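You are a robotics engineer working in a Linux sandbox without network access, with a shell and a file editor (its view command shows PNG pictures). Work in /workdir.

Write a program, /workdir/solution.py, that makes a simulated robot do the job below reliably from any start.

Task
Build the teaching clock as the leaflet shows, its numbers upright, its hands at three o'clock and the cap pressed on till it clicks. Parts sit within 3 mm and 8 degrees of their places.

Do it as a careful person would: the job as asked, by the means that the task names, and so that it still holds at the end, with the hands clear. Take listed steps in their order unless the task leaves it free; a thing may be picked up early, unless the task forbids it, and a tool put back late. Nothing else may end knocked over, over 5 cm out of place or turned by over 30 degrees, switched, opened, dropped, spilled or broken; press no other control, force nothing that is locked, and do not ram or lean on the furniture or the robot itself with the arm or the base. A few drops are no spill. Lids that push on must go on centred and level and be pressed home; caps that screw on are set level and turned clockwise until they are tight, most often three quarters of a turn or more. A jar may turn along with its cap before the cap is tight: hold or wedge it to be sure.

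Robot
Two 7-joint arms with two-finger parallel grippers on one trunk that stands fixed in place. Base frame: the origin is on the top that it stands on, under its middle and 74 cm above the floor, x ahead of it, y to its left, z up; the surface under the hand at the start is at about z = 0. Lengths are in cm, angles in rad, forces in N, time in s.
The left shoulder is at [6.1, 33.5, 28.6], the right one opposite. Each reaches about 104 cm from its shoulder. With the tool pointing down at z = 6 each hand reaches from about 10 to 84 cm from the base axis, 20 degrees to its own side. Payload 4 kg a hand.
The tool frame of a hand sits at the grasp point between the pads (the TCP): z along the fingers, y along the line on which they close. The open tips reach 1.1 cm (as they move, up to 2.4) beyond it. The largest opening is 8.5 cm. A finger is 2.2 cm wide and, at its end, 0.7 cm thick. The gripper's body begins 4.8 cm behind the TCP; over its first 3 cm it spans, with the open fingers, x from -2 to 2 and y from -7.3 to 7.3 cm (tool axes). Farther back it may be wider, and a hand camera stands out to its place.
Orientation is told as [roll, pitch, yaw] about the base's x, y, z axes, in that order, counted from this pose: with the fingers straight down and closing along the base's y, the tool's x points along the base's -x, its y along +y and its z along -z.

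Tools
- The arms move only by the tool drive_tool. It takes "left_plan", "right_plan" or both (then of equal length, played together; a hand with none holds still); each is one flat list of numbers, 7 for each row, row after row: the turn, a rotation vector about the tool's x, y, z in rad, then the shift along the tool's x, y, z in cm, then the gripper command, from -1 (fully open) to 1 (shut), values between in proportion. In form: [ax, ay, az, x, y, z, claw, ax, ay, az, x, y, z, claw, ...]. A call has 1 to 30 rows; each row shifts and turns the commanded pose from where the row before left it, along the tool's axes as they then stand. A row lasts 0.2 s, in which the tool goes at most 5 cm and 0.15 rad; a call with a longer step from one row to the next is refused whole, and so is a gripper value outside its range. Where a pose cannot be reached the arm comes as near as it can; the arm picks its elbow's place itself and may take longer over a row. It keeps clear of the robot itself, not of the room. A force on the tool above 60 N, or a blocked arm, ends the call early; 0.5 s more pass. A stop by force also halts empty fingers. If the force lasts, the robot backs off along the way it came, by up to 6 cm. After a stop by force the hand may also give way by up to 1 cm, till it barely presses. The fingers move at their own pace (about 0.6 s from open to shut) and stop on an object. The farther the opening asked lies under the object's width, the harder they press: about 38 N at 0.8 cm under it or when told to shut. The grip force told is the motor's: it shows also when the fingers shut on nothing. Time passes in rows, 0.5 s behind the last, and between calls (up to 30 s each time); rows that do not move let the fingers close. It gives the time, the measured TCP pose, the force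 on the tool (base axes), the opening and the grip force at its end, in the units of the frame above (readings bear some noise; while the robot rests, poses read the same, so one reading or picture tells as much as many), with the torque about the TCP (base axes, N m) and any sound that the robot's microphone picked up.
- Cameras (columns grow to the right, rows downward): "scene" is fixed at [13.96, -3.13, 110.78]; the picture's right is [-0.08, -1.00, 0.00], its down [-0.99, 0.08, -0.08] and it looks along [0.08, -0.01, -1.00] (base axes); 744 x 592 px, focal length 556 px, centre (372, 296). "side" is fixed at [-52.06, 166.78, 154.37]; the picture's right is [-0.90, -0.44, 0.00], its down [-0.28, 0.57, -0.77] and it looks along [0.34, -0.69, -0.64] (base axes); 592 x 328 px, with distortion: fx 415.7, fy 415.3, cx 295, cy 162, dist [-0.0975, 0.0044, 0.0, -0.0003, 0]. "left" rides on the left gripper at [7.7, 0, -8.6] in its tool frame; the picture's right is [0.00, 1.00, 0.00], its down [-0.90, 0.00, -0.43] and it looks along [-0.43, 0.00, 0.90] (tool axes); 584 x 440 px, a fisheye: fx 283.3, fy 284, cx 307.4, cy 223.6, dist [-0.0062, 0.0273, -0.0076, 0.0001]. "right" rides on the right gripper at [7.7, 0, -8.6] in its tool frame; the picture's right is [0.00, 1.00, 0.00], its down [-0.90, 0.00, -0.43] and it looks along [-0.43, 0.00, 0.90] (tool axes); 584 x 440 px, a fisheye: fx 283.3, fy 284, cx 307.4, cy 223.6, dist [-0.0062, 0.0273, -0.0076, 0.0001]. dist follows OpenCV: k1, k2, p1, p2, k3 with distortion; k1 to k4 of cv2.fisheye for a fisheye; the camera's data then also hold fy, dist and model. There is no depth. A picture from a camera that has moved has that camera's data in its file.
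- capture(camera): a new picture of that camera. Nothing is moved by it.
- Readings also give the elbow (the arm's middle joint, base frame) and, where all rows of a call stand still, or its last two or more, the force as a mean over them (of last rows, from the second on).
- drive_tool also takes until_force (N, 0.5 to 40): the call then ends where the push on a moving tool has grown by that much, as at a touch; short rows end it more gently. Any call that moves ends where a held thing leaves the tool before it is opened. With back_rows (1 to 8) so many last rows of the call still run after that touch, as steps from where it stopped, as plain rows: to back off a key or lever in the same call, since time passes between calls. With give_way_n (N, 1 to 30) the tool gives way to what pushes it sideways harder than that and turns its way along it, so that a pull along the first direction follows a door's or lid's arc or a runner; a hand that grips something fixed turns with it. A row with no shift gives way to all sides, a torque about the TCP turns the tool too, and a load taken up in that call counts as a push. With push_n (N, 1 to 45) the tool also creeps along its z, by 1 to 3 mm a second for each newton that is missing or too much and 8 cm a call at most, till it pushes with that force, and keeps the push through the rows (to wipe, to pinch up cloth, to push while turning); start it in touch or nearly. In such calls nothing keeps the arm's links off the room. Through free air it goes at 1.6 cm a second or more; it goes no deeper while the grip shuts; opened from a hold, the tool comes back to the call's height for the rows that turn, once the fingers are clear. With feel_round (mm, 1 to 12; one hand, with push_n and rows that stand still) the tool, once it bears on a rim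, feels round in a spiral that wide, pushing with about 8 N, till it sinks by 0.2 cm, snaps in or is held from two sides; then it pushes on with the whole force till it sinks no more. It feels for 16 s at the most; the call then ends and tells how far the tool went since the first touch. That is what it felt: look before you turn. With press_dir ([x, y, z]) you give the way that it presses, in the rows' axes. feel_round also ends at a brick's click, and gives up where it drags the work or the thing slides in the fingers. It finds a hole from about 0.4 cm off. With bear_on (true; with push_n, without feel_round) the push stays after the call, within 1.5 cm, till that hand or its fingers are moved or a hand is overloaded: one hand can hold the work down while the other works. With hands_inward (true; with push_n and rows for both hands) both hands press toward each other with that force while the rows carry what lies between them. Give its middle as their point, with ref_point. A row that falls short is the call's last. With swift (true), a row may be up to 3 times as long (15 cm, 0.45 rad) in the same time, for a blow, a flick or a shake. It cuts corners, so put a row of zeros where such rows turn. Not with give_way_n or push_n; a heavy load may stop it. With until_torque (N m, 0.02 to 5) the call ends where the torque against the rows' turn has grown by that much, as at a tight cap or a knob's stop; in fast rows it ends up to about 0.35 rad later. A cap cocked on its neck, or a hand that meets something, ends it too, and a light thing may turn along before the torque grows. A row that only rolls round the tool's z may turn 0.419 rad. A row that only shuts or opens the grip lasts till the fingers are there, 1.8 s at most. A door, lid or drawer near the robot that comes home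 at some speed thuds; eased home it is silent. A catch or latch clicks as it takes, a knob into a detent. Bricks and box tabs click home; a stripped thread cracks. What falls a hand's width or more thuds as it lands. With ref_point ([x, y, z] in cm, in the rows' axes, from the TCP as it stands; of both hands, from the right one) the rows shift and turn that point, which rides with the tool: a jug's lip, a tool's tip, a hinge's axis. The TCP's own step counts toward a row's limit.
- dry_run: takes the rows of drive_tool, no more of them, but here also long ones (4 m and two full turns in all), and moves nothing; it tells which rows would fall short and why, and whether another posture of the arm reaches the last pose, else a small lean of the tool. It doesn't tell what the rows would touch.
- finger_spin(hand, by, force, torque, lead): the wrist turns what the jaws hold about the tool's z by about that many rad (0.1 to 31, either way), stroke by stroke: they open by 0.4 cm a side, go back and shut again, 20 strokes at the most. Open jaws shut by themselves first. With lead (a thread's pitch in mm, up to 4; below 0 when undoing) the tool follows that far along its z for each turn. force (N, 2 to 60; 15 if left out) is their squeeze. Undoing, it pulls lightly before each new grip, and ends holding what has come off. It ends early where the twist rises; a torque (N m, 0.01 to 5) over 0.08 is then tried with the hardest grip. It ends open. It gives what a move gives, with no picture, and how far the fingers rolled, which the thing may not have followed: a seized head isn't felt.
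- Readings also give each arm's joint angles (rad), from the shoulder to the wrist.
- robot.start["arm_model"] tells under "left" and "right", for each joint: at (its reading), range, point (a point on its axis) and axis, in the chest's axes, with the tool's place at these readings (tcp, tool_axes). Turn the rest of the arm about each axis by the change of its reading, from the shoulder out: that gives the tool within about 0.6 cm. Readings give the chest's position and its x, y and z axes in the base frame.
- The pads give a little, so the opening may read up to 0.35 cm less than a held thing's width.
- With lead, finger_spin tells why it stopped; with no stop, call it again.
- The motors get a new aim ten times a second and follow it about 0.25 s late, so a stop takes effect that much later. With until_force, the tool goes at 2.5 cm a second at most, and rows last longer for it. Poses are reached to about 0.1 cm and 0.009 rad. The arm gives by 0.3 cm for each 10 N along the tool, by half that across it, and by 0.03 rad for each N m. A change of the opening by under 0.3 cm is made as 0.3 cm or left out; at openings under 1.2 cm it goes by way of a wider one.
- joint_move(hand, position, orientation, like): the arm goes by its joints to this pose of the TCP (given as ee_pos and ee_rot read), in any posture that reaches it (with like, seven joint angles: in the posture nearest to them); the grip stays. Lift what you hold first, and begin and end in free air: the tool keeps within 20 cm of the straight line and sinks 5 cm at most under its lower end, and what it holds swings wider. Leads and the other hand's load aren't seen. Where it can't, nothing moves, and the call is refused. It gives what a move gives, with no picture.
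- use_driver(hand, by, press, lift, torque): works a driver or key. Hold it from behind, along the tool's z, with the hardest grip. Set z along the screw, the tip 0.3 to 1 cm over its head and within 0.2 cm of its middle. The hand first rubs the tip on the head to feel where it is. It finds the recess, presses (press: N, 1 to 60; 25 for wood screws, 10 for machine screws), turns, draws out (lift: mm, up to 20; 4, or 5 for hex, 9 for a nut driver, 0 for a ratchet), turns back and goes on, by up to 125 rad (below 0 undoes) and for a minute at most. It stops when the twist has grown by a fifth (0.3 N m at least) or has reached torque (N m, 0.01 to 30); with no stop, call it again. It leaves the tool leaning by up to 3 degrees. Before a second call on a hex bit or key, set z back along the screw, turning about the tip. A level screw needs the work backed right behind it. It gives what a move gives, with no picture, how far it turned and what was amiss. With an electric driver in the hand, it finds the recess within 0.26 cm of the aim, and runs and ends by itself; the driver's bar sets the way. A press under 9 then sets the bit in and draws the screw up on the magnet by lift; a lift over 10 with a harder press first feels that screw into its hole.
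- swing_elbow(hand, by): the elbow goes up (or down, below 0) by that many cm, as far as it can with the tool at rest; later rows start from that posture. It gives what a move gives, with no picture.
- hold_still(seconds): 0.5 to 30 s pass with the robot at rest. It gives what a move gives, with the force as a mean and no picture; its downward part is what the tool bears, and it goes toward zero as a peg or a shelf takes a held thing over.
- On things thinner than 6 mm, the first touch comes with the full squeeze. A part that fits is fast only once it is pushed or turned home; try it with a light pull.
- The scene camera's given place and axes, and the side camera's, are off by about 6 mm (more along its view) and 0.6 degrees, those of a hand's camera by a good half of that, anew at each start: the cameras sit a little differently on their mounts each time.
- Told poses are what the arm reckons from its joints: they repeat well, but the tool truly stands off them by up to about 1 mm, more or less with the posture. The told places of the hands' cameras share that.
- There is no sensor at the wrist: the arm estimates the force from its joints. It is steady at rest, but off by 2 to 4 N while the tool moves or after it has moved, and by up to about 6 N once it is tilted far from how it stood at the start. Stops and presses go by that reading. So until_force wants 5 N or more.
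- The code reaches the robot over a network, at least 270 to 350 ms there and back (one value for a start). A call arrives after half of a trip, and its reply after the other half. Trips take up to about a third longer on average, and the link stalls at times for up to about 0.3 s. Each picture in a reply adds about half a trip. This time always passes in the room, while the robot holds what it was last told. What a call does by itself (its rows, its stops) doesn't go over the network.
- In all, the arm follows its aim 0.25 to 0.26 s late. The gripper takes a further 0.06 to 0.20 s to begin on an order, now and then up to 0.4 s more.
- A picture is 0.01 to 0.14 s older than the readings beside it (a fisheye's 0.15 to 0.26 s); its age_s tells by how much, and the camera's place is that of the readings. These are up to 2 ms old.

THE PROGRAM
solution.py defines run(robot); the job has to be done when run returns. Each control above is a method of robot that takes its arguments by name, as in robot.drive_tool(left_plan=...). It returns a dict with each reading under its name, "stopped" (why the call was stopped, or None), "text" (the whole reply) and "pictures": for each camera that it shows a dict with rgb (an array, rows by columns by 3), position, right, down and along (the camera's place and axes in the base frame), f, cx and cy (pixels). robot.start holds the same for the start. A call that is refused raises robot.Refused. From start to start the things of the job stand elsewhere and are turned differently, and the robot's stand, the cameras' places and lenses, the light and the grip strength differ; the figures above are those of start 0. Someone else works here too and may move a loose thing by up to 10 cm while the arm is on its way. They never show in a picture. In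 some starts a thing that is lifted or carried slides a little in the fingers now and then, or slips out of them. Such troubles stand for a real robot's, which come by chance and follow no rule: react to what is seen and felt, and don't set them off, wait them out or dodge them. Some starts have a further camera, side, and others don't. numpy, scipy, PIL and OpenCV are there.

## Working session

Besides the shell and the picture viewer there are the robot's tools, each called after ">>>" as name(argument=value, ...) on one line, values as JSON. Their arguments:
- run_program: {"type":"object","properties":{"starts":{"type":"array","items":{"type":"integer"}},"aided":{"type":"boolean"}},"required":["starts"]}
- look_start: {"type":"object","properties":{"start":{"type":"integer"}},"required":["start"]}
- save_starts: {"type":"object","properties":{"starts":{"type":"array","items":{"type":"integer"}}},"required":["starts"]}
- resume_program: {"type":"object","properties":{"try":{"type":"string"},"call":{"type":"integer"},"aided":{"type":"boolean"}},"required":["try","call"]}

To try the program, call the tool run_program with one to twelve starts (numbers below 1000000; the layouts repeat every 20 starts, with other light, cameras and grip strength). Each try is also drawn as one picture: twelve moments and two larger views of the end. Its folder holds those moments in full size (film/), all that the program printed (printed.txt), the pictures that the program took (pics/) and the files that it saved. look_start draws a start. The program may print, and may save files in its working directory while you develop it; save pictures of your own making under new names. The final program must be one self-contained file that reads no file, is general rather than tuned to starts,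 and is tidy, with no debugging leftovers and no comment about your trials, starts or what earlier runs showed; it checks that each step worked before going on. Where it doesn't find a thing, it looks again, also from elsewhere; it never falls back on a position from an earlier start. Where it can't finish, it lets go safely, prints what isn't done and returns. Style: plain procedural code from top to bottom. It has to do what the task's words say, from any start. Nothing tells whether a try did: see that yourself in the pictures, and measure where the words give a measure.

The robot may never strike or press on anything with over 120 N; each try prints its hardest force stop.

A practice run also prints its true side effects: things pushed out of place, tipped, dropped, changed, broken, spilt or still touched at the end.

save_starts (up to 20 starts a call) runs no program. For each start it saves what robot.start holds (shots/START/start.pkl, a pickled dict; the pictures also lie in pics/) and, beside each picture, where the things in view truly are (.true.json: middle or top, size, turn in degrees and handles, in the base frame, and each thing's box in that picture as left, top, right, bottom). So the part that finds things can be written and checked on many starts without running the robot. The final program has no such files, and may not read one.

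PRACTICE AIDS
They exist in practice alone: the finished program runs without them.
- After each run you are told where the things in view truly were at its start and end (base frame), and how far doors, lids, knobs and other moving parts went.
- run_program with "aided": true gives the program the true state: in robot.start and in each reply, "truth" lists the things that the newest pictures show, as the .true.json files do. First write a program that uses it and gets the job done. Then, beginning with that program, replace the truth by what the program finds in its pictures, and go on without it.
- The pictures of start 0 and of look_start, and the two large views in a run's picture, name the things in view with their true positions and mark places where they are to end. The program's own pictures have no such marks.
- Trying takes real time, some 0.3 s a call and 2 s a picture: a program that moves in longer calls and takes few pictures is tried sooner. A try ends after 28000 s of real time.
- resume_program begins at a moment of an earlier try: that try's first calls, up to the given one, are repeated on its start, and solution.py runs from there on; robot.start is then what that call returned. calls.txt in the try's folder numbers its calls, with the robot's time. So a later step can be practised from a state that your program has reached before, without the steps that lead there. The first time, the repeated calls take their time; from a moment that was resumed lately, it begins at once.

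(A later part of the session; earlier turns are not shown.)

```bash
cd /workdir; cat dev/s3_arm.py
```

```text
# ---------------------------------------------------------------- the arms

FULL_GAP, PAD_HALF_WIDTH, TRAVEL_HEIGHT = 8.5, 1.1, 14.0
STEEPEST = 0.73  # the sine of the steepest slope of the line on which the fingers close
CAMERA = np.array([7.7, 0.0, -8.6])
DOWN = pose(turn=(0, np.pi, 0))
SWIVELS = np.radians([40, 30, 50, 20, 60, 10])


def tool_pose(at, yaw, pitch):
    """Fingers down, then leaning by pitch about their closing line, the wrist away from the camera."""
    return flat(*at, yaw) @ pose(turn=(0, pitch, 0)) @ DOWN


def raised(T, by):
    return flat(0, 0, by) @ T


def between(start, goal, share):
    T = start @ pose(turn=turn_of(inv(start) @ goal) * share)
    T[:3, 3] += (goal[:3, 3] - start[:3, 3]) * share
    return T


def tip_reach(gap):
    """How far the finger tips stand beyond the TCP; they swing on an arc."""
    return np.sqrt(5.715 ** 2 - (gap / 2 - 0.49) ** 2) - 3.2


def gripper_boxes(gap):
    """Low and high corners of boxes around pads, linkage, body and camera, in the tool frame."""
    half, tip = gap / 2, tip_reach(gap)
    finger = np.array([[(-1.1, half, tip - 1.9), (1.1, half + 0.8, tip)],
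                       [(-1.1, half, tip - 3.9), (1.1, half + 1.2, tip - 1.9)],
                       [(-2.0, min(half, 1.2), -7.8), (2.0, half + 3.1, tip - 3.9)]])
    rest = [[(-3.2, -4.3, -9), (3.2, 4.3, -5.5)], [(-4.6, -4.6, -32), (4.6, 4.6, -9)], [(4, -2.5, -12), (10, 2.5, -7)]]
    return np.vstack([finger, np.sort(finger * [1, -1, 1], 1), rest])


def clearance(T, gap, spheres):
    """The least distance from the gripper at pose T to spheres (x, y, z, radius)."""
    boxes = gripper_boxes(gap)
    local = carry(inv(T), spheres[:, :3])[:, None]
    outside = np.maximum(np.maximum(boxes[:, 0] - local, local - boxes[:, 1]), 0)
    return (norm(outside, axis=2).min(1) - spheres[:, 3]).min(initial=np.inf)


def make_arm(start, name):
    """Reads an arm's build from its model by turning every joint back to zero."""
    told, chest = start["arm_model"][name], np.array(start["chest axes"]).T
    points = np.array(told["point"] + [told["tcp"]]) @ chest.T + start["chest position"]
    axes, tool = np.array(told["axis"]) @ chest.T, chest @ np.array(told["tool_axes"]).T
    for j, angle in enumerate(told["at"]):
        back = Rotation.from_rotvec(-angle * unit(axes[j])).as_matrix()
        points[j + 1:] = (points[j + 1:] - points[j]) @ back.T + points[j]
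        axes[j + 1:] = axes[j + 1:] @ back.T
        tool = back @ tool
    return dict(name=name, side=np.sign(points[0, 1]), shoulder=np.r_[points[0, :2], points[1, 2]],
                lengths=np.diff(points[[1, 3, 5, 7], 2]), tool=tool, limits=np.array(told["range"]),
                signs=np.where(abs(axes[:, 2]) > 0.5, np.sign(axes[:, 2]), 1),
                aim=None, gap=FULL_GAP, mount=np.eye(4), gains=1.0, parked=False)


def zyz_angles(R):
    return np.stack([np.arctan2(R[:, 1, 2], R[:, 0, 2]), np.arccos(np.clip(R[:, 2, 2], -1, 1)),
                     np.arctan2(R[:, 2, 1], -R[:, 2, 0])], 1)


def postures(arm, T):
    """Joint angles for a tool pose, one row for each outward swivel of the elbow."""
    upper, fore, hand = arm["lengths"]
    span = T[:3, 3] - hand * T[:3, 2] - arm["shoulder"]
    length, ahead = norm(span), unit(span)
    up = unit(np.array([0, 0, 1]) - ahead * ahead[2])
    out = np.outer(np.cos(SWIVELS), up) + np.outer(np.sin(SWIVELS), np.cross(up, ahead)) * arm["side"]
    cosine = np.clip((upper ** 2 + length ** 2 - fore ** 2) / (2 * upper * length), -0.9999, 0.9999)
    u = cosine * ahead + np.sqrt(1 - cosine ** 2) * out
    f = unit(span - upper * u)
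    hinge = unit(np.cross(u, f))
    wrist = np.stack([np.cross(hinge, f), hinge, f], 1) @ T[:3, :3] @ arm["tool"].T
    return arm["signs"] * np.column_stack([zyz_angles(np.stack([np.cross(hinge, u), hinge, u], 2)),
                                           np.arccos((u * f).sum(1)), zyz_angles(wrist)])


def best_posture(arm, path):
    """The swivel that takes the arm along these poses best, and its leeway to the joint limits."""
    joints = np.array([postures(arm, T) for T in path])
    room = np.minimum(joints - arm["limits"][:, 0], arm["limits"][:, 1] - joints) * [1, 1, 1, 4, 1, 2, 1]
    leeway = np.minimum(room.min((0, 2)), 0.35)
    leeway[abs(np.diff(joints, axis=0)).max((0, 2), initial=0) > 2.5] = -1
    swivel = np.argmax(leeway - 0.02 * np.arange(len(SWIVELS)))
    return swivel, leeway[swivel]


def limbs(arm, joints):
    """The tool's pose at these joint angles, and points along the forearm."""
    angles = joints * arm["signs"]
    upper = Rotation.from_euler("ZYZ", angles[:3]).as_matrix()
    fore = upper @ Rotation.from_rotvec((0, angles[3], 0)).as_matrix()
    hand = fore @ Rotation.from_euler("ZYZ", angles[4:]).as_matrix()
    elbow, wrist, tip = arm["shoulder"] + np.cumsum(arm["lengths"][:, None] * np.array([upper, fore, hand])[:, :, 2], 0)
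    return pose(tip, Rotation.from_matrix(hand @ arm["tool"]).as_rotvec()), np.linspace(elbow, wrist, 8)


def reading(job, arm, key):
    return np.array(job["reply"][f"{arm['name']}_{key}"], float)


def twist(job, arm, T, swivel):
    """How far the last joint has to roll to get to this pose."""
    return abs(postures(arm, T)[swivel, 6] - reading(job, arm, "joint angles")[6])


def tcp(job, arm):
    turn = Rotation.from_euler("xyz", reading(job, arm, "ee_rot")).as_rotvec()
    return pose(reading(job, arm, "ee_pos"), turn) @ DOWN


def aim_of(job, arm):
    """The commanded pose, from which the next rows count."""
    return tcp(job, arm) if arm["aim"] is None else arm["aim"]


def rows_along(start, path, gap, step):
    rows = []
    for goal in path:
        turn, shift = turn_of(inv(start) @ goal), goal[:3, 3] - start[:3, 3]
        count = int(max(norm(shift), norm(turn) * 30) / step) + 1
        rows += [[*turn / count, *shift / count @ between(start, goal, k / count)[:3, :3], 1 - 2 * gap / FULL_GAP]
                 for k in range(count)]
        start = goal
    return np.array(rows)


def arrived(job, arm, goal):
    """Notes what the last call heard and where the next one starts from; tells whether it got to goal."""
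    reply, off = job["reply"], inv(goal) @ tcp(job, arm)
    good = not reply["stopped"] and norm(off[:3, 3]) < 0.5 and norm(turn_of(off)) < 0.04
    pressing = not reply["stopped"] and norm(reading(job, arm, "wrist_force")) > 6
    arm["aim"], arm["parked"] = goal if pressing or good and norm(off[:3, 3]) < 0.25 else None, False
    job["sounds"] += str(reply.get("heard", ""))
    return good


def drive(job, arm, path, step=4.0, **options):
    """Moves the tool along straight lines, step cm a row. Tells whether it got to the last pose."""
    rows = rows_along(aim_of(job, arm), path, arm["gap"], step)
    for first in range(0, len(rows), 30):
        plan = {f"{arm['name']}_plan": rows[first:first + 30].ravel().tolist()}
        job["reply"] = job["robot"].drive_tool(**plan, **options)
        if job["reply"]["stopped"]:
            break
    return arrived(job, arm, path[-1])


def push_down(job, arm, force, rows, **options):
    """Pushes the held part straight down with a steady force, for so many rows."""
    here = aim_of(job, arm)
    drive(job, arm, [here] * rows, push_n=force, press_dir=(-here[2, :3]).tolist(), **options)
    arm["aim"] = None


def in_reach(job, arm, path):
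    rows = rows_along(aim_of(job, arm), path, arm["gap"], 12.0)
    return "fall short" not in job["robot"].dry_run(**{f"{arm['name']}_plan": rows.ravel().tolist()})["text"]


def set_gap(job, arm, gap):
    """Opens or shuts the fingers and gives the opening that they come to."""
    arm["gap"] = min(gap, FULL_GAP)
    drive(job, arm, [aim_of(job, arm)])
    return float(reading(job, arm, "finger_gap"))


def rise(job, arm, height):
    here = aim_of(job, arm)
    if here[2, 3] < height - 0.5:
        drive(job, arm, [raised(here, height - here[2, 3])])


def swing_risk(job, arm, *stops):
    """How far gripper or forearm intrude on the room's margins while the joints go straight from stop to stop."""
    behind, margins = backdrop(job), [0]
    for joints in np.linspace(stops[:-1], stops[1:], 12)[2:-1].reshape(-1, 7):
        T, forearm = limbs(arm, joints)
        margins += [T[2, 3] - 9, clearance(T, arm["gap"], behind) + 1,
                    norm(forearm[:, None] - behind[:, :3], axis=2).min(initial=np.inf) - 6.5]
    return -min(margins)


def swing(job, arm, T, joints):
    """Goes to a pose by the joints, and backs off if something is in the way. Tells whether it got there."""
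    start = tcp(job, arm)
    try:
        job["reply"] = job["robot"].joint_move(
            hand=arm["name"], position=T[:3, 3].tolist(), like=joints.tolist(),
            orientation=Rotation.from_matrix((T @ DOWN)[:3, :3]).as_euler("xyz").tolist())
    except job["robot"].Refused:
        return False
    if arrived(job, arm, T):
        return True
    if job["reply"]["stopped"]:
        drive(job, arm, [pose(5 * unit(start[:3, 3] - tcp(job, arm)[:3, 3])) @ raised(tcp(job, arm), 3)])
    return False


def travel(job, arm, goal, swivel):
    """Goes up, across (round a corner if need be) and down to a pose in free air. Tells whether it got there."""
    rise(job, arm, TRAVEL_HEIGHT)
    above = raised(goal, max(TRAVEL_HEIGHT - goal[2, 3], 0))
    now, end = reading(job, arm, "joint angles"), np.clip(postures(arm, above)[swivel], *arm["limits"].T)
    if swing_risk(job, arm, now, end) > 0:
        halfway = between(tcp(job, arm), above, 0.5)
        corners = np.vstack([postures(arm, pose((back, 0, 3)) @ halfway) for back in (0, -8)])
        corner = min(np.clip(corners, *arm["limits"].T), key=lambda corner: swing_risk(job, arm, now, corner, end))
        if swing_risk(job, arm, now, corner, end) > 0.9 or not swing(job, arm, limbs(arm, corner)[0], corner):
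            return False
    settled = above[2, 3] == goal[2, 3] and abs(reading(job, arm, "finger_gap") - arm["gap"]) < 0.3
    return swing(job, arm, above, end) and (settled or drive(job, arm, [goal]))


def draw_in(job, arm):
    """Brings a hand straight back from where it starts, which is too near the leaflet for a swing."""
    x, _, z = tcp(job, arm)[:3, 3]
    drive(job, arm, [pose((min(30 - x, 0), 0, max(33 - z, 0))) @ tcp(job, arm)])


def park(job, arm):
    if not arm["parked"]:
        spot = tool_pose((30, 50 * arm["side"], 20), 0.7 * arm["side"], 0.3)
        arm["parked"] = travel(job, arm, spot, 0)


def take_turn(job, arm):
    """Gets the other arm out of the way."""
    for other in job["arms"]:
        if other is not arm:
            park(job, other)


def look(job, arm):
    """A view from a hand's camera, in which the gripper is marked as hiding what is behind it."""
    picture = job["robot"].capture(camera=arm["name"])["pictures"][arm["name"]]
    view = make_view(picture, arm["mount"], arm["gains"])
    edges = np.array([c for c in np.ndindex(5, 5, 5) if sum(i % 4 > 0 for i in c) < 2]) / 4
    covered = np.zeros((7, *view["free"].shape), np.uint8)
    for canvas, (low, high) in zip(covered, gripper_boxes(reading(job, arm, "finger_gap"))):
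        pixels = project(view, carry(tcp(job, arm), low - 0.03 + edges * (high - low + 0.06)))
        cv2.fillConvexPoly(canvas, cv2.convexHull(np.round(pixels).astype(np.int32)), 1)
    black = (view["image"].max(2) < 0.3) & (np.ptp(view["image"], axis=2) < 0.08)
    dark = cv2.dilate(np.uint8(black), None, iterations=2)
    rows, columns = np.indices(dark.shape)
    beyond_lens = np.hypot(columns - view["centre"][0], rows - view["centre"][1]) > 1.05 * view["focal"][0]
    view["free"][covered[[0, 1, 3, 4]].any(0) | covered.any(0) & (dark > 0) | beyond_lens] = 0
    return view


# ---------------------------------------------------------------- choosing a grip

def spheres_at(points, radius):
    points = np.reshape(points, (-1, 3))
    return np.column_stack([points, np.full(len(points), radius)])


def backdrop(job):
    """The leaflet and the wall behind it, which stand behind the face's first place, as spheres with a margin."""
    leaflet = [(x, 16 + 0.566 * z, z) for x in np.arange(-22, 22.1, 1.1) for z in np.r_[0:8, 8:28:2]]
    wall = [(x, 33, z) for x in range(-90, 91, 4) for z in range(0, 48, 4)]
    return spheres_at(carry(job["backdrop"], np.array(leaflet + wall)) if "backdrop" in job else [], 2.0)


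def surroundings(job, arm):
    """The robot's posts, the parked arm and the backdrop, as spheres with a margin."""
    posts = [(*other["shoulder"][:2], z) for other in job["arms"] for z in range(0, 34, 3)]
    mast = [(-2, 0, z) for z in range(0, 45, 3)]
    parked = np.linspace((30, -50 * arm["side"], 22), (37, -56 * arm["side"], 48), 6)
    return np.vstack([spheres_at(posts, 7.0), spheres_at(mast, 6.0), spheres_at(parked, 11.0), backdrop(job)])


def other_parts(job, part):
    """The other parts whose poses are known, with those poses."""
    poses = job["poses"]
    return [(other, poses[other["name"]]) for other in KIT if other is not part and other["name"] in poses]


def things_around(job, part):
    """Points on the pin and on all parts but this one."""
    pin = carry(job["face"], np.array([(x, y, z) for x, y in polygon(6, 0.4, 0.4) for z in (3, 4, 5, PIN_TOP)]))
    return spheres_at(np.vstack([pin] + [hull(other, T) for other, T in other_parts(job, part)]), 0.0)


def headroom(job, T, gap):
    """How far the gripper at pose T stays above the face and the table."""
    boxes = gripper_boxes(gap)
    corners = carry(T, np.vstack([np.where(ends, boxes[:, 1], boxes[:, 0]) for ends in np.ndindex(2, 2, 2)]))
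    over_face = norm(corners[:, :2] - job["face"][:2, 3], axis=1) < FACE_RADIUS + 0.2
    return (corners[:, 2] - FACE_TOP * over_face).min()


def on_pin(job, part, T):
    return part["kind"] != "block" and norm(T[:2, 3] - job["face"][:2, 3]) < 0.5 and tilt_of(T) < 0.1


def route(job, part, start, goal):
    """The part's poses on its way: just high enough to clear what lies between, or round the pin."""
    poses = [between(start, goal, share) for share in np.linspace(0, 1, 5)]
    if on_pin(job, part, start) and on_pin(job, part, goal):
        return poses
    things, line = things_around(job, part), np.linspace(start[:2, 3], goal[:2, 3], 40)
    near = norm(things[:, None, :2] - line, axis=2).min(1) < norm(part["outline"], axis=1).max() + 1.5
    height = max(things[near, 2].max(initial=0), underside(part, start) + 1.5, goal[2, 3], FACE_TOP + 0.7) + 0.8
    return [raised(T, height - underside(part, T)) for T in poses]


def grips_on(job, part):
    """The ways to hold an upright part: the tool's pose in the part's frame, and by how much it may stop short."""
    grips = []
    for arm in job["arms"]:
        for index, pinch in enumerate(part["pinches"]):
            (x, y, _), middle = pinch["closing"], pinch["patch"].mean(0)[:2]
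            for pitch in np.round(np.arange(-0.45, 1.21, 0.15), 2):
                offset, side = 0.7 * np.sin(pitch), (part["name"], arm["name"], index)
                height = part["grip_height"] + (PAD_HALF_WIDTH - abs(offset)) * abs(np.sin(pitch))
                tips = tool_pose((*middle, height), np.arctan2(-x, y), pitch)
                dislike = 3 * abs(pitch - (0.3 if part["kind"] == "block" else 0.15)) + (pitch < -0.1) + pinch["cost"]
                grips.append(dict(arm=arm, grip=tips @ pose((offset, 0, -tip_reach(pinch["width"]))),
                                  width=pinch["width"], spare=0.15 + 0.2 * part["height"], dislike=dislike,
                                  side=side, way=(*side, pitch)))
    return grips


def grips_on_fallen(job, part, T):
    """The ways to hold a part that lies any way up or in a tight place: by its sides, ends or corners."""
    outline, height = part["outline"], part["height"]
    ends = [dict(closing=np.array([0, 0, way]), patch=lifted(outline, height / 2), width=height, cost=0.3)
            for way in (1, -1)]
    chords = [outline[i] - outline[j] for i in range(len(outline)) for j in range(i) if len(outline) < 6]
    spans = [np.degrees(np.arctan2(y, x)) for x, y in chords if np.ptp(outline @ (x, y)) < x * x + y * y + 0.01]
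    by_a_tray, grips = norm(T[:2, 3] - job["face"][:2, 3]) > FACE_RADIUS, []
    for index, pinch in enumerate(part["pinches"] + ends + pinches(outline, height, spans, 1.5)):
        closing, patch = T[:3, :3] @ pinch["closing"], carry(T, pinch["patch"])
        down, centred = unit(closing * closing[2] - (0, 0, 1)), pose(patch.mean(0))
        centred[:3, :3] = np.column_stack([np.cross(closing, down), closing, down])
        for pitch in (-0.5, -0.25, 0, 0.25, 0.5, 0.8) if abs(closing[2]) < STEEPEST else ():
            leaning = centred @ pose(turn=(0, pitch, 0))
            for depth in (0.6, 0.2, -0.2, -0.6):
                overlap = depth - carry(inv(leaning), patch)[:, 2].min()
                tips = leaning @ pose((0.5 * T[:3, 2] @ leaning[:3, 0], 0, depth))
                below_rim = by_a_tray and tips[2, 3] - PAD_HALF_WIDTH * abs(tips[2, 0]) < TRAY_RIM
                dislike = pinch["cost"] + 2 * max(1.1 - overlap, 0) + below_rim
                for arm in job["arms"] if overlap > 0.55 else ():
                    side = (part["name"], arm["name"], index)
                    grips.append(dict(arm=arm, grip=inv(T) @ tips @ pose((0, 0, -tip_reach(pinch["width"]))),
                                      width=pinch["width"], spare=min(overlap - 0.35, 0.35), dislike=dislike,
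                                      side=side, way=(*side, pitch, depth)))
    return grips


def plan_moves(job, part, start, goal, grips):
    """Those grips that take a part from start to goal, as plans, the best first."""
    path = [start, *route(job, part, start, goal), goal]
    things = things_around(job, part)
    near = [things[(norm(things[:, :2] - T[:2, 3], axis=1) < 18) & (things[:, 2] > underside(part, T) + 0.05)]
            for T in path]
    rooms = {arm["name"]: surroundings(job, arm) for arm in job["arms"]}
    plans = []
    for grip in grips:
        arm, width, tools = grip["arm"], grip["width"], [T @ grip["grip"] for T in path]
        slope, lean = abs(tools[0][2, 1]), np.pi - tilt_of(tools[0])
        if job["failures"][grip["way"]] or slope > STEEPEST or lean > 1.25:
            continue
        swivel, leeway = best_posture(arm, tools)
        if leeway < 0.08:
            continue
        low = min(headroom(job, T, width + 0.5) for T in tools)
        bumps = sum(clearance(tools[0], width + 1.0, spheres_at(bump, 0.4)) < 0 for bump in job["bumps"])
        if low < 0.15 - grip["spare"] or bumps >= 2:
            continue
        free = min(clearance(T, width, points) for T, points in zip(tools, near))
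        room = min(clearance(T, width + 1.0, rooms[arm["name"]]) for T in tools) if free > 0.28 else -2
        if room < -0.8:
            continue
        setbacks = job["failures"][grip["side"]] + 1.5 * bumps
        repeats = job["used"].count(grip["side"][::2])
        margins = 2 * min(low, 0) + 4 * min(room - 0.3, 0) + 3 * leeway + 2 * min(free, 1.0)
        effort = 0.08 * twist(job, arm, tools[0], swivel) + 0.03 * norm(start[:3, 3] - arm["shoulder"])
        cost = grip["dislike"] + setbacks + 1.5 * repeats + 4 * slope + lean - margins + effort
        tight = setbacks > 0.95 or room < 0 or headroom(job, tools[0], width + 1.4) < low - 0.5
        plans.append(dict(grip, start=start, goal=goal, swivel=swivel, cost=cost,
                          opening=width + np.clip(2 * free - 0.6, 0.5, 0.6 if tight else 1.4)))
    return sorted(plans, key=lambda plan: plan["cost"])


def seat_for(job, part, start):
    """The part's pose in the clock; a round part keeps the turn that it has."""
    seat = job["face"] @ part["seat"]
    return flat(*seat[:3, 3], heading(start)) if part["kind"] == "round" else seat


def rest_poses(job, part, start, tipped):
    """Free places on the dial for a part that is tipped like this, first those that suit its next move."""
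    seats = [hull(hand, job["face"] @ hand["seat"]) for hand in (HOUR, MINUTE) if lies_over(part, hand)]
    taken = cKDTree(np.vstack([things_around(job, part)[:, :3], *seats])[:, :2])
    spots = carry(job["face"], lifted(polygon(8, 5, 5), FACE_TOP))
    if tilt_of(tipped) < 0.8:
        liked = yaw_of(seat_for(job, part, start)) - heading(tipped)
    else:  # its top toward the robot
        liked = np.pi - np.arctan2(tipped[1, 2], tipped[0, 2])
    for turn in np.radians([0, 45, -45, 90, -90, 135, -135, 180]):
        turned = flat(0, 0, 0, liked + turn) @ tipped
        points = hull(part, turned)
        foot = np.r_[(points.min(0) + points.max(0))[:2] / 2, points[:, 2].min()]
        for spot in sorted(spots, key=lambda spot: norm(spot - start[:3, 3])):
            T, covered = pose(spot - foot) @ turned, (points + spot - foot)[:, :2]
            on_dial = norm(covered - job["face"][:2, 3], axis=1).max() < DIAL_RADIUS + 0.6
            change = norm(T[:3, 3] - start[:3, 3]) + 5 * norm(turn_of(inv(start) @ T))
            if on_dial and taken.query(covered)[0].min() > 0.8 and change > 3:
                yield T


def ways_to_tip(job, start, grip):
    """How a grip can put a part down, with costs: upright, tilted so that it falls upright, on its side, as it is."""
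    tilts = [(0, 0), (0.3, 0.5), (0.55, 1.0)] + [(np.pi / 2, 0.5), (1.9, 1.0)] * bool(tilt_of(start) > 2.1)
    toward_hand = unit((0.05 * grip[:3, 0] - grip[:3, 2]) * [1, 1, 0])
    ways = [(raising(toward_hand * np.sin(tilt) + (0, 0, np.cos(tilt))), cost) for tilt, cost in tilts]
    on_dial = norm(start[:2, 3] - job["face"][:2, 3]) < DIAL_RADIUS
    as_it_is = (pose(-start[:3, 3]) @ start, 3 if not on_dial else 4 if start[0, 2] > -0.9 else 12)
    return ways[:1] if tilt_of(start) < 0.1 else ways + [as_it_is]


def plan_rest(job, part):
    """A plan that puts the part down on the dial, more upright than it is if that can be done; or None."""
    start, options, plans = job["poses"][part["name"]], [], []
    grips = grips_on_fallen(job, part, start) + (grips_on(job, part) if tilt_of(start) < 0.8 else [])
    for grip in plan_moves(job, part, start, start, grips):
        for tipped, cost in ways_to_tip(job, start, grip["grip"]):
            tool = pose((*job["face"][:2, 3], FACE_TOP - underside(part, tipped))) @ tipped @ grip["grip"]
            lean, gap = np.pi - tilt_of(tool), max(0.15 - headroom(job, tool, grip["width"] + 0.8), 0)
            finger_below = abs(tool[2, 1])
            if lean < 1.2 and gap < 0.6 - 0.4 * finger_below:
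                options.append((grip["cost"], cost + lean + 2 * gap + (2 + 4 * gap) * finger_below, gap, grip, tipped))
    options.sort(key=lambda option: option[0] + option[1])
    for _, cost, gap, grip, tipped in options[:8] + options[8::len(options) // 40 + 1]:
        for rest in rest_poses(job, part, start, tipped):
            if best_posture(grip["arm"], [start @ grip["grip"], rest @ grip["grip"]])[1] > 0.08:
                found = plan_moves(job, part, start, raised(rest, gap), [grip])
                if found:
                    plans.append(dict(found[0], cost=found[0]["cost"] + cost))
                    break
        if len(plans) == 5:
            break
    return min(plans, key=lambda plan: plan["cost"], default=None)
```

```bash
cd /workdir; cat dev/s4_job.py
```

```text
# ---------------------------------------------------------------- looking around

SIDES = ((0, 0), (0, 10), (0.8, -10), (-0.8, -10))  # the hand's yaw, and how far aside the camera stands
DIAL_VIEWS = ((0, 25, 0), (-0.8, 18, 3), (0.8, 18, -3), (1.6, 20, 2), (0, 18, 0), (-0.4, 22, -2))


def scene_view(job):
    for arm in job["arms"]:
        park(job, arm)
    return make_view(job["robot"].capture(camera="scene")["pictures"]["scene"], gains=job["scene_gains"])


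def look_down(job, arms, point, distance, liked_yaw, aside=0.0):
    """Brings a hand's camera over a point. Gives its view, or None if no hand gets there."""
    choices = []
    for arm in arms:
        room = surroundings(job, arm)
        for yaw in np.arange(-1.6, 1.7, 0.4):
            for pitch in (0.25, 0.45, 0.65):
                T = tool_pose(point, yaw, pitch) @ pose((0.24 * distance, aside, -0.97 * distance) - CAMERA)
                swivel, leeway = best_posture(arm, [T, raised(T, max(TRAVEL_HEIGHT - T[2, 3], 0))])
                if leeway > 0.1 and clearance(T, FULL_GAP, room) > 0:
                    cost = (pitch - leeway + 2 * abs(yaw - liked_yaw) + 0.03 * norm(point - arm["shoulder"])
                            + 0.08 * twist(job, arm, T, swivel))
                    choices.append((cost, arm, T, swivel))
    for _, arm, T, swivel in sorted(choices, key=lambda choice: choice[0])[:4]:
        take_turn(job, arm)
        arm["gap"] = FULL_GAP
        if travel(job, arm, T, swivel):
            return look(job, arm)
    return None


def look_at(job, spot, attempt, distance):
    """Looks at a spot of the table: at first from above, and at each further attempt from another side."""
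    return look_down(job, job["arms"], np.r_[spot[:2], 1.0], distance, *SIDES[attempt % len(SIDES)])


def set_face(job, face):
    job["face"] = flat(*face[:2, 3], 0, yaw_of(face))
    for part in KIT:
        if part["name"] in job["done"]:
            job["poses"][part["name"]] = job["face"] @ part["seat"]


def face_in(job, view):
    """The face's pose as this view shows it, or None if it is not about where it was."""
    face = job["face"]
    for _ in range(4):
        fits = (fit_face(view, face, play)[0] for play in (0.1, 0.5))
        before, face = face, next((fit for fit in fits if fit is not None), None)
        if face is None or norm((face - before)[:2, 3]) < 0.2 and abs(yaw_of(inv(before) @ face)) < 0.01:
            return face
    return None


def find_face(job, scene):
    """Finds the face with the scene camera, or else with a hand's camera, and looks at it closely."""
    if job["done"]:  # blocks hide the pockets that tell the hours apart
        yaws = yaw_of(job["face"]) + np.radians(np.arange(-14, 15))
    else:
        yaws = np.radians(np.arange(360))
    face, score = search_face(scene, (35, 0), 30, yaws)
    if score < 0.6:
        face, score = search_face(scene_view(job), (35, 0), 30, yaws)
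    for attempt, spot in enumerate([(20, 0), (20, 20), (20, -20)] * 2):
        if score >= 0.6:
            spot = face[:2, 3]
            job.setdefault("backdrop", face)
        view = look_at(job, spot, attempt, 26.0)
        face, score = search_face(view, spot, 20, yaws) if view else (None, 0)
        exact = fit_face(view, face, play=0.5)[0] if score >= 0.6 else None
        if exact is not None:
            job.setdefault("backdrop", exact)
            return set_face(job, exact)
    raise Trouble("the clock face was not found")


def calibrate_camera(job, arm):
    """Learns how this hand's camera sits on its mount and its colour cast, from four views of the dial."""
    views = []
    for yaw, distance, shift in DIAL_VIEWS * 3:
        before = job["face"]
        view = look_down(job, [arm], before[:3, 3] + (0, shift, FACE_TOP), distance, yaw * arm["side"])
        if view and fit_face(view, before, play=0.5)[0] is None:
            find_face(job, scene_view(job))
            views = views if norm(job["face"][:2, 3] - before[:2, 3]) < 1 else []
        elif view:
            views = views[-3:] + [view]
        if len(views) == 4:
            mount, face, discord = calibrate(views, job["face"])
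            if discord < 0.12:
                arm["mount"] = mount
                arm["gains"] = white_gains([dict(view, T=view["told"] @ mount) for view in views], face)
                return set_face(job, face)
    raise Trouble(f"the {arm['name']} hand's camera did not see the dial well enough")


def out_of_bounds(job, spot):
    """Whether a spot lies on the leaflet, which shows pictures of the parts, or at the wall."""
    x, y, _ = carry(inv(job["backdrop"]), np.r_[spot[:2], 0])
    return y > (15.5 if abs(x) < 24 else 28)


def standing_pose(job, view, part, rough, known=False):
    """The part's pose on the floor beneath it, if the view shows it upright near the rough pose.

    A known part that has not moved need only show its outline, as under glare.
    """
    T, sure, rim = measure_part(view, part, rough)
    floor = FACE_TOP if norm(T[:2, 3] - job["face"][:2, 3]) < FACE_RADIUS else TRAY_FLOOR if T[2, 3] > 0.05 else 0.0
    ray = carry(T, np.array([0, 0, part["height"]])) - view["T"][:3, 3]
    standing = flat(*(T[:3, 3] + ray / ray[2] * (floor - T[2, 3])), yaw_of(T))
    if sure > 0.75 and abs(floor - T[2, 3]) < 0.7 and not out_of_bounds(job, T[:2, 3]):
        return standing
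    off = inv(rough) @ standing
    return rough if known and rim > 0.5 and norm(off[:2, 3]) < 0.25 and abs(yaw_of(off)) < 0.06 else None


def seated_pose(job, view, part):
    """The part's pose if the view shows it in its pocket or on the pin, where a hand may point anywhere."""
    face = face_in(job, view)
    if face is None:
        return None
    above = [other for other in KIT if other["name"] in job["done"] and lies_over(other, part)]
    view, seat = masked(view, [(other, face @ other["seat"]) for other in above]), face @ part["seat"]
    guesses = [seat, raised(seat, 0.6)] if part is CAP else [seat]
    if part["kind"] == "hand":
        turned = (seat @ flat(0, 0, 0, yaw) for yaw in np.radians(np.arange(0, 360, 3)))
        guesses.append(max(turned, key=lambda T: likeness(part, top_colours(view, part, T)).mean()))
    for guess in guesses:
        T, rim, _ = fit_part([view], part, guess, (0.5, 0.5, 0.02, 0.003, 0.003, 0.2), FACE_TOP - seat[2, 3])
        off, colours = inv(guess) @ T, top_colours(view, part, T)
        known = number_match(view, part, T) > 0.6 if part["ink"] else likeness(part, colours).mean() > 0.3
        if part is RING:  # it has to hide the hour hand's hub all round
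            known = known and likeness(HOUR, colours).mean() < 0.12 and (colours.min(2) < 1).mean() > 0.8
        if known and rim > 0.35 and norm(off[:2, 3]) < 0.22 and abs(off[2, 3]) < 0.3:
            return job["face"] @ inv(face) @ flat(*seat[:3, 3], yaw_of(T))
    return None


def note(job, part, T, fallen=False):
    """Keeps a part's pose, or with None that it has to be looked for."""
    name = part["name"]
    job["fallen"] = job["fallen"] | {name} if fallen else job["fallen"] - {name}
    if T is None:
        job["poses"].pop(name, None)
    else:
        job["poses"][name], job["last_seen"][name] = T, T[:2, 3]


def refresh(job, view, spot, half, target):
    """Checks the places of the loose parts around a spot, and looks for those that are not there."""
    for part in KIT:
        known = job["poses"].get(part["name"])
        if part["name"] in job["done"] or known is not None and norm(known[:2, 3] - spot[:2]) > half:
            continue
        T = seated_pose(job, view, part) if part is target and part["name"] in job["carried"] else None
        if T is None and known is not None and part["name"] not in job["fallen"]:
            T = standing_pose(job, view, part, known, True)
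        misleading = part["name"] in job["carried"] and (part is CAP or job["failures"][part["name"]] >= 2)
        if T is None and not misleading:  # one view may not tell how a dropped part lies
            floors = [TRAY_FLOOR] + [FACE_TOP] * bool(norm(spot[:2] - job["face"][:2, 3]) < FACE_RADIUS + half)
            rough = [found for z in floors for found in search_part(view, part, spot[:2], half + 2, z, 2)]
            tries = (standing_pose(job, view, part, T) for T, _ in sorted(rough, key=lambda found: -found[1]))
            T = next((T for T in tries if T is not None), None)
        if T is not None or part is target:
            note(job, part, T)


def scene_spots(job, view, part):
    """Where the scene camera sees something like the part that is not known to be another."""
    spots = [T[:2, 3] for T, _ in search_part(view, part, (32, 5), 62, TRAY_FLOOR, 6)]
    return [spot for spot in spots if not out_of_bounds(job, spot)
            and all(norm(spot - T[:2, 3]) > 2.5 for _, T in other_parts(job, part))][:3]


def spots_to_search(job, part):
    last = job["last_seen"].get(part["name"])
    if last is not None:
        yield last
    yield from scene_spots(job, scene_view(job), part)
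    table = np.array([(x, y) for x in (14, 30, 46) for y in range(-54, 55, 18)], float)
    first = job["face"][:2, 3] if last is None else last
    yield from (spot for spot in sorted(table, key=lambda spot: norm(spot - first)) if not out_of_bounds(job, spot))


def look_closely(job, part, spot, from_above):
    """Looks at a spot from three sides for a part that may be leaning or lying there."""
    views = [from_above]
    for attempt in (1, 2, 3):
        view = look_at(job, spot, attempt, 18.0)
        if view:
            refresh(job, view, spot, 8, part)
            if part["name"] in job["poses"]:
                return
            views.append(view)
    if len(views) >= 3:
        T, sure = measure_fallen([masked(view, other_parts(job, part)) for view in views], part, spot)
        if sure > (0.6 if part is RING else 0.45) and underside(part, T) > -0.5 and not out_of_bounds(job, T[:2, 3]):
            either_way_up = part["kind"] != "block" and part is not CAP
            note(job, part, T @ turned_over(part) if either_way_up and T[2, 2] < 0 else T, fallen=True)
        else:
            job["failures"][part["name"]] = 0


def locate(job, part):
    """Looks for a part where it was last seen, where the scene camera suggests, and then everywhere."""
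    name, searched = part["name"], []
    for spot in spots_to_search(job, part) if name not in job["poses"] else ():
        view = look_at(job, spot, 0, 23.0)
        if view:
            refresh(job, view, spot, 15, part)
            patches = list(stray_paint(masked(view, other_parts(job, part)), part, spot, 15)[:2])
            if not searched:
                patches.insert(0 if job["failures"][name] >= 2 else 2, spot)
            for patch in patches:
                new = all(norm(patch - earlier) > 3 for earlier in searched)
                if name not in job["poses"] and new and not out_of_bounds(job, patch):
                    searched.append(patch)
                    look_closely(job, part, patch, view)
        if name in job["poses"]:
            break
    if name not in job["poses"]:
        raise Trouble(f"the {name} was not found")


def survey(job, scene):
    """Finds all parts, first by a look at the spots that the scene camera suggests."""
    for part in KIT:
        for spot in scene_spots(job, scene, part) if part["name"] not in job["poses"] else ():
            view = look_at(job, spot, 0, 23.0) if part["name"] not in job["poses"] else None
            if view:
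                refresh(job, view, spot, 15, part)
    for part in KIT:
        locate(job, part)


# ---------------------------------------------------------------- moving a part

def holds(job, plan):
    return abs(reading(job, plan["arm"], "finger_gap") - plan["width"]) < 0.55


def has_clicked(job):
    return "snap" in job["sounds"] or "click" in job["sounds"]


def drawn_back(tool, by):
    """The tool's pose when it is drawn upward in the plane of its pads."""
    return pose(by * unit((0, 0, 1) - tool[:3, 1] * tool[2, 1])) @ tool


def pick(job, part, plan):
    """Takes a last look from just above the part and grips it. Gives its pose in the tool's frame, or None."""
    arm, name, planned = plan["arm"], part["name"], plan["start"]
    lift = 4.3 - part["grip_height"]
    take_turn(job, arm)
    arm["gap"] = plan["opening"]
    if not travel(job, arm, drawn_back(planned @ plan["grip"], lift), plan["swivel"]):
        job["failures"][plan["way"]] += 1
        return None
    if name not in job["fallen"]:
        refresh(job, look(job, arm), planned[:2, 3], 9, part)
    start = job["poses"].get(name)
    job["failures"][plan["side"]] += 0.3
    if start is None or norm(start[:3, 3] - planned[:3, 3]) > 1 or norm(turn_of(inv(planned) @ start)) > 0.15:
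        return None
    tool = start @ plan["grip"]
    if clearance(tool, plan["opening"], things_around(job, part)) <= 0:
        return None
    whole_way = [start, *route(job, part, start, plan["goal"]), plan["goal"]]
    if not in_reach(job, arm, [T @ plan["grip"] for T in whole_way]):
        job["failures"][plan["way"]] += 1
        return None
    if not drive(job, arm, [drawn_back(tool, lift - 0.5), tool], step=0.4, until_force=10):
        drive(job, arm, [drawn_back(tcp(job, arm), 0.1)])
    if norm(tcp(job, arm)[:3, 3] - tool[:3, 3]) > plan["spare"]:
        half, tip = plan["opening"] / 2 + 0.4, tip_reach(plan["opening"])
        job["bumps"] += list(carry(tcp(job, arm), np.array([(0, -half, tip), (0, half, tip)])))
    else:
        set_gap(job, arm, 0)
        if holds(job, plan):
            job["carried"].add(name)
            return inv(tcp(job, arm)) @ start
        set_gap(job, arm, plan["opening"])
    drive(job, arm, [drawn_back(tool, lift)], step=1.0)
    job["failures"][plan["side"]] += 0.7
    note(job, part, None)
    return None


def transport(job, part, plan, hold, goal):
    """Carries the held part to above goal. Tells whether it is still in the fingers."""
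    path = route(job, part, tcp(job, plan["arm"]) @ hold, goal)
    drive(job, plan["arm"], [T @ inv(hold) for T in path], step=0.6 if on_pin(job, part, path[2]) else 3.0)
    return holds(job, plan)


def let_go(job, part, plan, hold):
    """Opens the fingers and lifts them clear; the part then has to be looked at again."""
    arm = plan["arm"]
    note(job, part, tcp(job, arm) @ hold)
    note(job, part, None)
    set_gap(job, arm, min(plan["opening"], plan["width"] + 0.8))
    drive(job, arm, [drawn_back(tcp(job, arm), 3.0)], step=1.0)


def set_down(job, part, plan, hold, goal):
    """Carries the held part to goal and lowers it till it touches."""
    if transport(job, part, plan, hold, goal) and not on_pin(job, part, goal):
        drive(job, plan["arm"], [raised(goal, -0.5) @ inv(hold)], step=0.2, until_force=6)


def sight_hold(view, part, tool, hold):
    """The part's pose in the tool's frame as the view shows it, for it may have slid in the fingers."""
    T, rim, marks = fit_part([view], part, tool @ hold, (0.5, 0.5, 0.05, 0.01, 0.01, 0.2))
    if rim < 0.65 or marks < 0.4:
        slides = [pose((x, 0, z)) for x in (-0.5, 0, 0.5) for z in (-0.5, 0, 0.5)]
        fits = [fit_part([view], part, tool @ slide @ hold, (0.5, 0.5, 0.2, 0.01, 0.01, 0.2)) for slide in slides]
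        best = max(fits, key=lambda fit: fit[1] + fit[2])
        if best[1] > max(rim + 0.2, 0.6):
            T, rim, marks = best
    return inv(tool) @ T if rim > 0.35 and marks > 0.4 else hold


def lower_in(job, part, plan, tool, home):
    """Lowers the held part into its seat; if it catches, pushes, then feels round. Tells whether it got home."""
    arm = plan["arm"]
    drive(job, arm, [raised(tool, 0.1)], step=0.12, until_force=7)
    if holds(job, plan) and tcp(job, arm)[2, 3] > home + 0.4:
        push_down(job, arm, 10, 24)
    if holds(job, plan) and (tcp(job, arm)[2, 3] > home + 0.4 or part is CAP and not has_clicked(job)):
        push_down(job, arm, 25 if part is CAP else 10, 3, feel_round=3)
    return holds(job, plan) and tcp(job, arm)[2, 3] < home + (0.8 if part is CAP else 0.45)


def insert(job, part, plan, hold):
    """Lines the held part up with its seat by sight and lowers it in. Gives whether it went in, and the hold."""
    arm, depth, as_gripped, tries = plan["arm"], part["mouth"] - part["seat"][2, 3], hold, 0
    for _ in range(5):
        view = look(job, arm)
        hold, face = sight_hold(view, part, tcp(job, arm), hold), face_in(job, view)
        if face is None or tries == 2:
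            break
        set_face(job, face)
        held = tcp(job, arm) @ hold
        goal = face @ inv(job["face"]) @ seat_for(job, part, held)
        tool, off = goal @ inv(hold), inv(goal) @ held
        if norm(off[:2, 3]) > 0.4 or norm(turn_of(off)) > 0.06:
            drive(job, arm, [raised(tool, max(off[2, 3], depth + 0.6))], step=1.0)
        else:
            tries += 1
            drive(job, arm, [raised(tool, depth + 0.35)], step=1.0)
            if lower_in(job, part, plan, tool, max(tool[2, 3], (goal @ inv(as_gripped))[2, 3])):
                set_face(job, flat(*(tcp(job, arm) - tool)[:2, 3], 0) @ job["face"])  # it may have been dragged along
                return True, hold
            if holds(job, plan):
                drive(job, arm, [raised(tcp(job, arm), tool[2, 3] + depth + 0.8 - tcp(job, arm)[2, 3])], step=0.5)
        if not holds(job, plan):
            break
    return False, hold


def put_in(job, part, plan):
    """Takes a part to its seat; if it does not go in, puts it back."""
    hold = pick(job, part, plan)
    job["failures"][part["name"]] += part["name"] in job["carried"]
    if hold is None:
        return
    start, face, went_in, job["sounds"] = job["poses"][part["name"]], job["face"], False, ""
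    if transport(job, part, plan, hold, plan["goal"]):
        went_in, hold = insert(job, part, plan, hold)
    stuck = not went_in and holds(job, plan)
    if stuck:
        job["failures"][plan["side"]] += 0.5
        set_down(job, part, plan, hold, start)
    let_go(job, part, plan, hold)
    if stuck or norm((job["face"] - face)[:2, 3]) > 0.4:
        find_face(job, scene_view(job))
    elif went_in:
        note(job, part, seated_pose(job, look(job, plan["arm"]), part))
    if went_in and part is CAP and has_clicked(job):
        note(job, part, job["face"] @ part["seat"])


def shift(job, part, plan):
    """Stands a part somewhere else, or turns a hand on the pin."""
    hold = pick(job, part, plan)
    if hold is not None:
        set_down(job, part, plan, hold, plan["goal"])
        let_go(job, part, plan, hold)
        job["failures"].clear()
        job["bumps"].clear()
        job["used"].append(plan["side"][::2])


def press_cap(job):
    """Presses on the cap with the tips of the shut fingers, harder each time, till it clicks."""
    top = job["face"][:3, 3] + (0, 0, CAP["seat"][2, 3] + CAP["height"] + tip_reach(0))
    choices = [(arm, tool_pose(top, yaw, 0)) for arm in job["arms"] for yaw in np.arange(-1.5, 1.6, 0.5)]
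    for arm, tool in sorted(choices, key=lambda choice: -best_posture(choice[0], [choice[1], raised(choice[1], 5)])[1]):
        swivel, leeway = best_posture(arm, [tool, raised(tool, 5)])
        if leeway > 0.08 and clearance(tool, FULL_GAP, surroundings(job, arm)) > 0:
            take_turn(job, arm)
            arm["gap"] = 0
            if travel(job, arm, raised(tool, 2.0), swivel):
                drive(job, arm, [tool], step=0.15, until_force=7)
                touch = tcp(job, arm)
                for depth in np.arange(1.0, 3.3, 0.2):
                    drive(job, arm, [raised(touch, -depth)], step=0.1)
                    if has_clicked(job) or job["reply"]["stopped"] or reading(job, arm, "wrist_force")[2] > 50:
                        break
                drive(job, arm, [raised(touch, 2.0)], step=0.5)
                break
    if not has_clicked(job):
        note(job, CAP, None)


# ---------------------------------------------------------------- the job

def make_room(job, part):
    """Moves a loose part that is in the fingers' way onto the dial. Tells whether there was one."""
    start, neighbours = job["poses"][part["name"]], []
    goal = seat_for(job, part, start)
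    for other, T in other_parts(job, part):
        distance = min(norm(T[:2, 3] - end[:2, 3]) for end in (start, goal))
        if other["name"] not in job["done"] and distance < 9 and other["name"] not in job["set_aside"]:
            without = dict(job, poses={name: T for name, T in job["poses"].items() if name != other["name"]})
            neighbours.append((not plan_moves(without, part, start, goal, grips_on(job, part)), distance, other))
    for _, _, other in sorted(neighbours, key=lambda neighbour: neighbour[:2]):
        plan = plan_rest(job, other)
        if plan:
            job["set_aside"].add(other["name"])
            shift(job, other, plan)
            locate(job, other)
            return True
    return False


def install(job, part):
    """Brings a part to its seat, from wherever and however it lies, and sees that it sits there."""
    name = part["name"]
    job.update(bumps=[], used=[], set_aside=set())
    for _ in range(24):
        locate(job, part)
        start = job["poses"][name]
        goal = seat_for(job, part, start)
        off = inv(goal) @ start
        if norm(off[:3, 3]) < 0.3 and norm(turn_of(off)) < 0.07:
            if part is not CAP or has_clicked(job):
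                job["done"].add(name)
                return set_face(job, job["face"])
            press_cap(job)
            continue
        turning = part["kind"] == "hand" and norm(off[:3, 3]) < 0.5 and on_pin(job, part, start)
        grips = [grip for grip in grips_on(job, part) if not turning or grip["width"] < 2]
        direct = name not in job["fallen"] or part["kind"] != "block" and tilt_of(start) < 0.6
        plans = plan_moves(job, part, start, goal, grips) if direct else []
        if plans:
            (shift if turning else put_in)(job, part, plans[0])
            continue
        plan = None if turning else plan_rest(job, part)
        if plan:
            shift(job, part, plan)
        elif job["bumps"]:
            del job["bumps"][:2]
        elif not make_room(job, part):
            raise Trouble(f"the {name} cannot be gripped where it lies")
    raise Trouble(f"the {name} did not go into its place")


def inspect(job):
    """Looks the clock over. A part that no view shows in its place no longer counts as done."""
    unsure = [part for part in KIT if part["name"] in job["done"] and part["kind"] != "round"]
    for attempt in range(len(SIDES)):
        view = look_at(job, job["face"][:2, 3], attempt, 23.0) if unsure else None
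        for part in list(unsure) if view else ():
            T = seated_pose(job, view, part)
            if T is not None and abs(yaw_of(inv(seat_for(job, part, T)) @ T)) < 0.08:
                unsure = [other for other in unsure if other is not part]
    for part in unsure:
        job["done"].remove(part["name"])
        note(job, part, None)
    return not unsure


def build(job, parts):
    """Puts these parts in, one after the other, and goes on only once they are all seen in their places."""
    for _ in range(3):
        for part in parts:
            if part["name"] not in job["done"]:
                install(job, part)
        if inspect(job):
            return
    raise Trouble("not every part could be seen in its place")


def empty_hand(job, arm):
    """Lowers whatever the fingers still hold till it touches, and lets go of it."""
    gap = float(reading(job, arm, "finger_gap"))
    if arm["gap"] == 0 and gap > 0.5:
        here = tcp(job, arm)
        drive(job, arm, [raised(here, min(2 - here[2, 3], 0))], step=0.4, until_force=6)
        set_gap(job, arm, gap + 0.8)


def run(robot):
    job = dict(robot=robot, reply=robot.start, arms=[make_arm(robot.start, name) for name in ("left", "right")],
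               face=None, scene_gains=1.0, poses={}, last_seen={}, fallen=set(), carried=set(), done=set(),
               failures=defaultdict(float), bumps=[], used=[], set_aside=set(), sounds="")
    try:
        for arm in job["arms"]:
            draw_in(job, arm)
        picture = robot.start["pictures"]["scene"]
        find_face(job, make_view(picture))
        for arm in job["arms"]:
            calibrate_camera(job, arm)
        job["scene_gains"] = white_gains([make_view(picture)], job["backdrop"])
        survey(job, make_view(picture, gains=job["scene_gains"]))
        for parts in (BLOCKS, KIT[:-1], KIT):
            build(job, parts)
        print("The clock is built.")
    except (Trouble, robot.Refused) as trouble:
        missing = [part["name"] for part in KIT if part["name"] not in job["done"]]
        print(f"Stopped: {trouble}. Not done: {', '.join(missing)}.")
        for arm in job["arms"]:
            empty_hand(job, arm)
    for arm in job["arms"]:
        park(job, arm)
```

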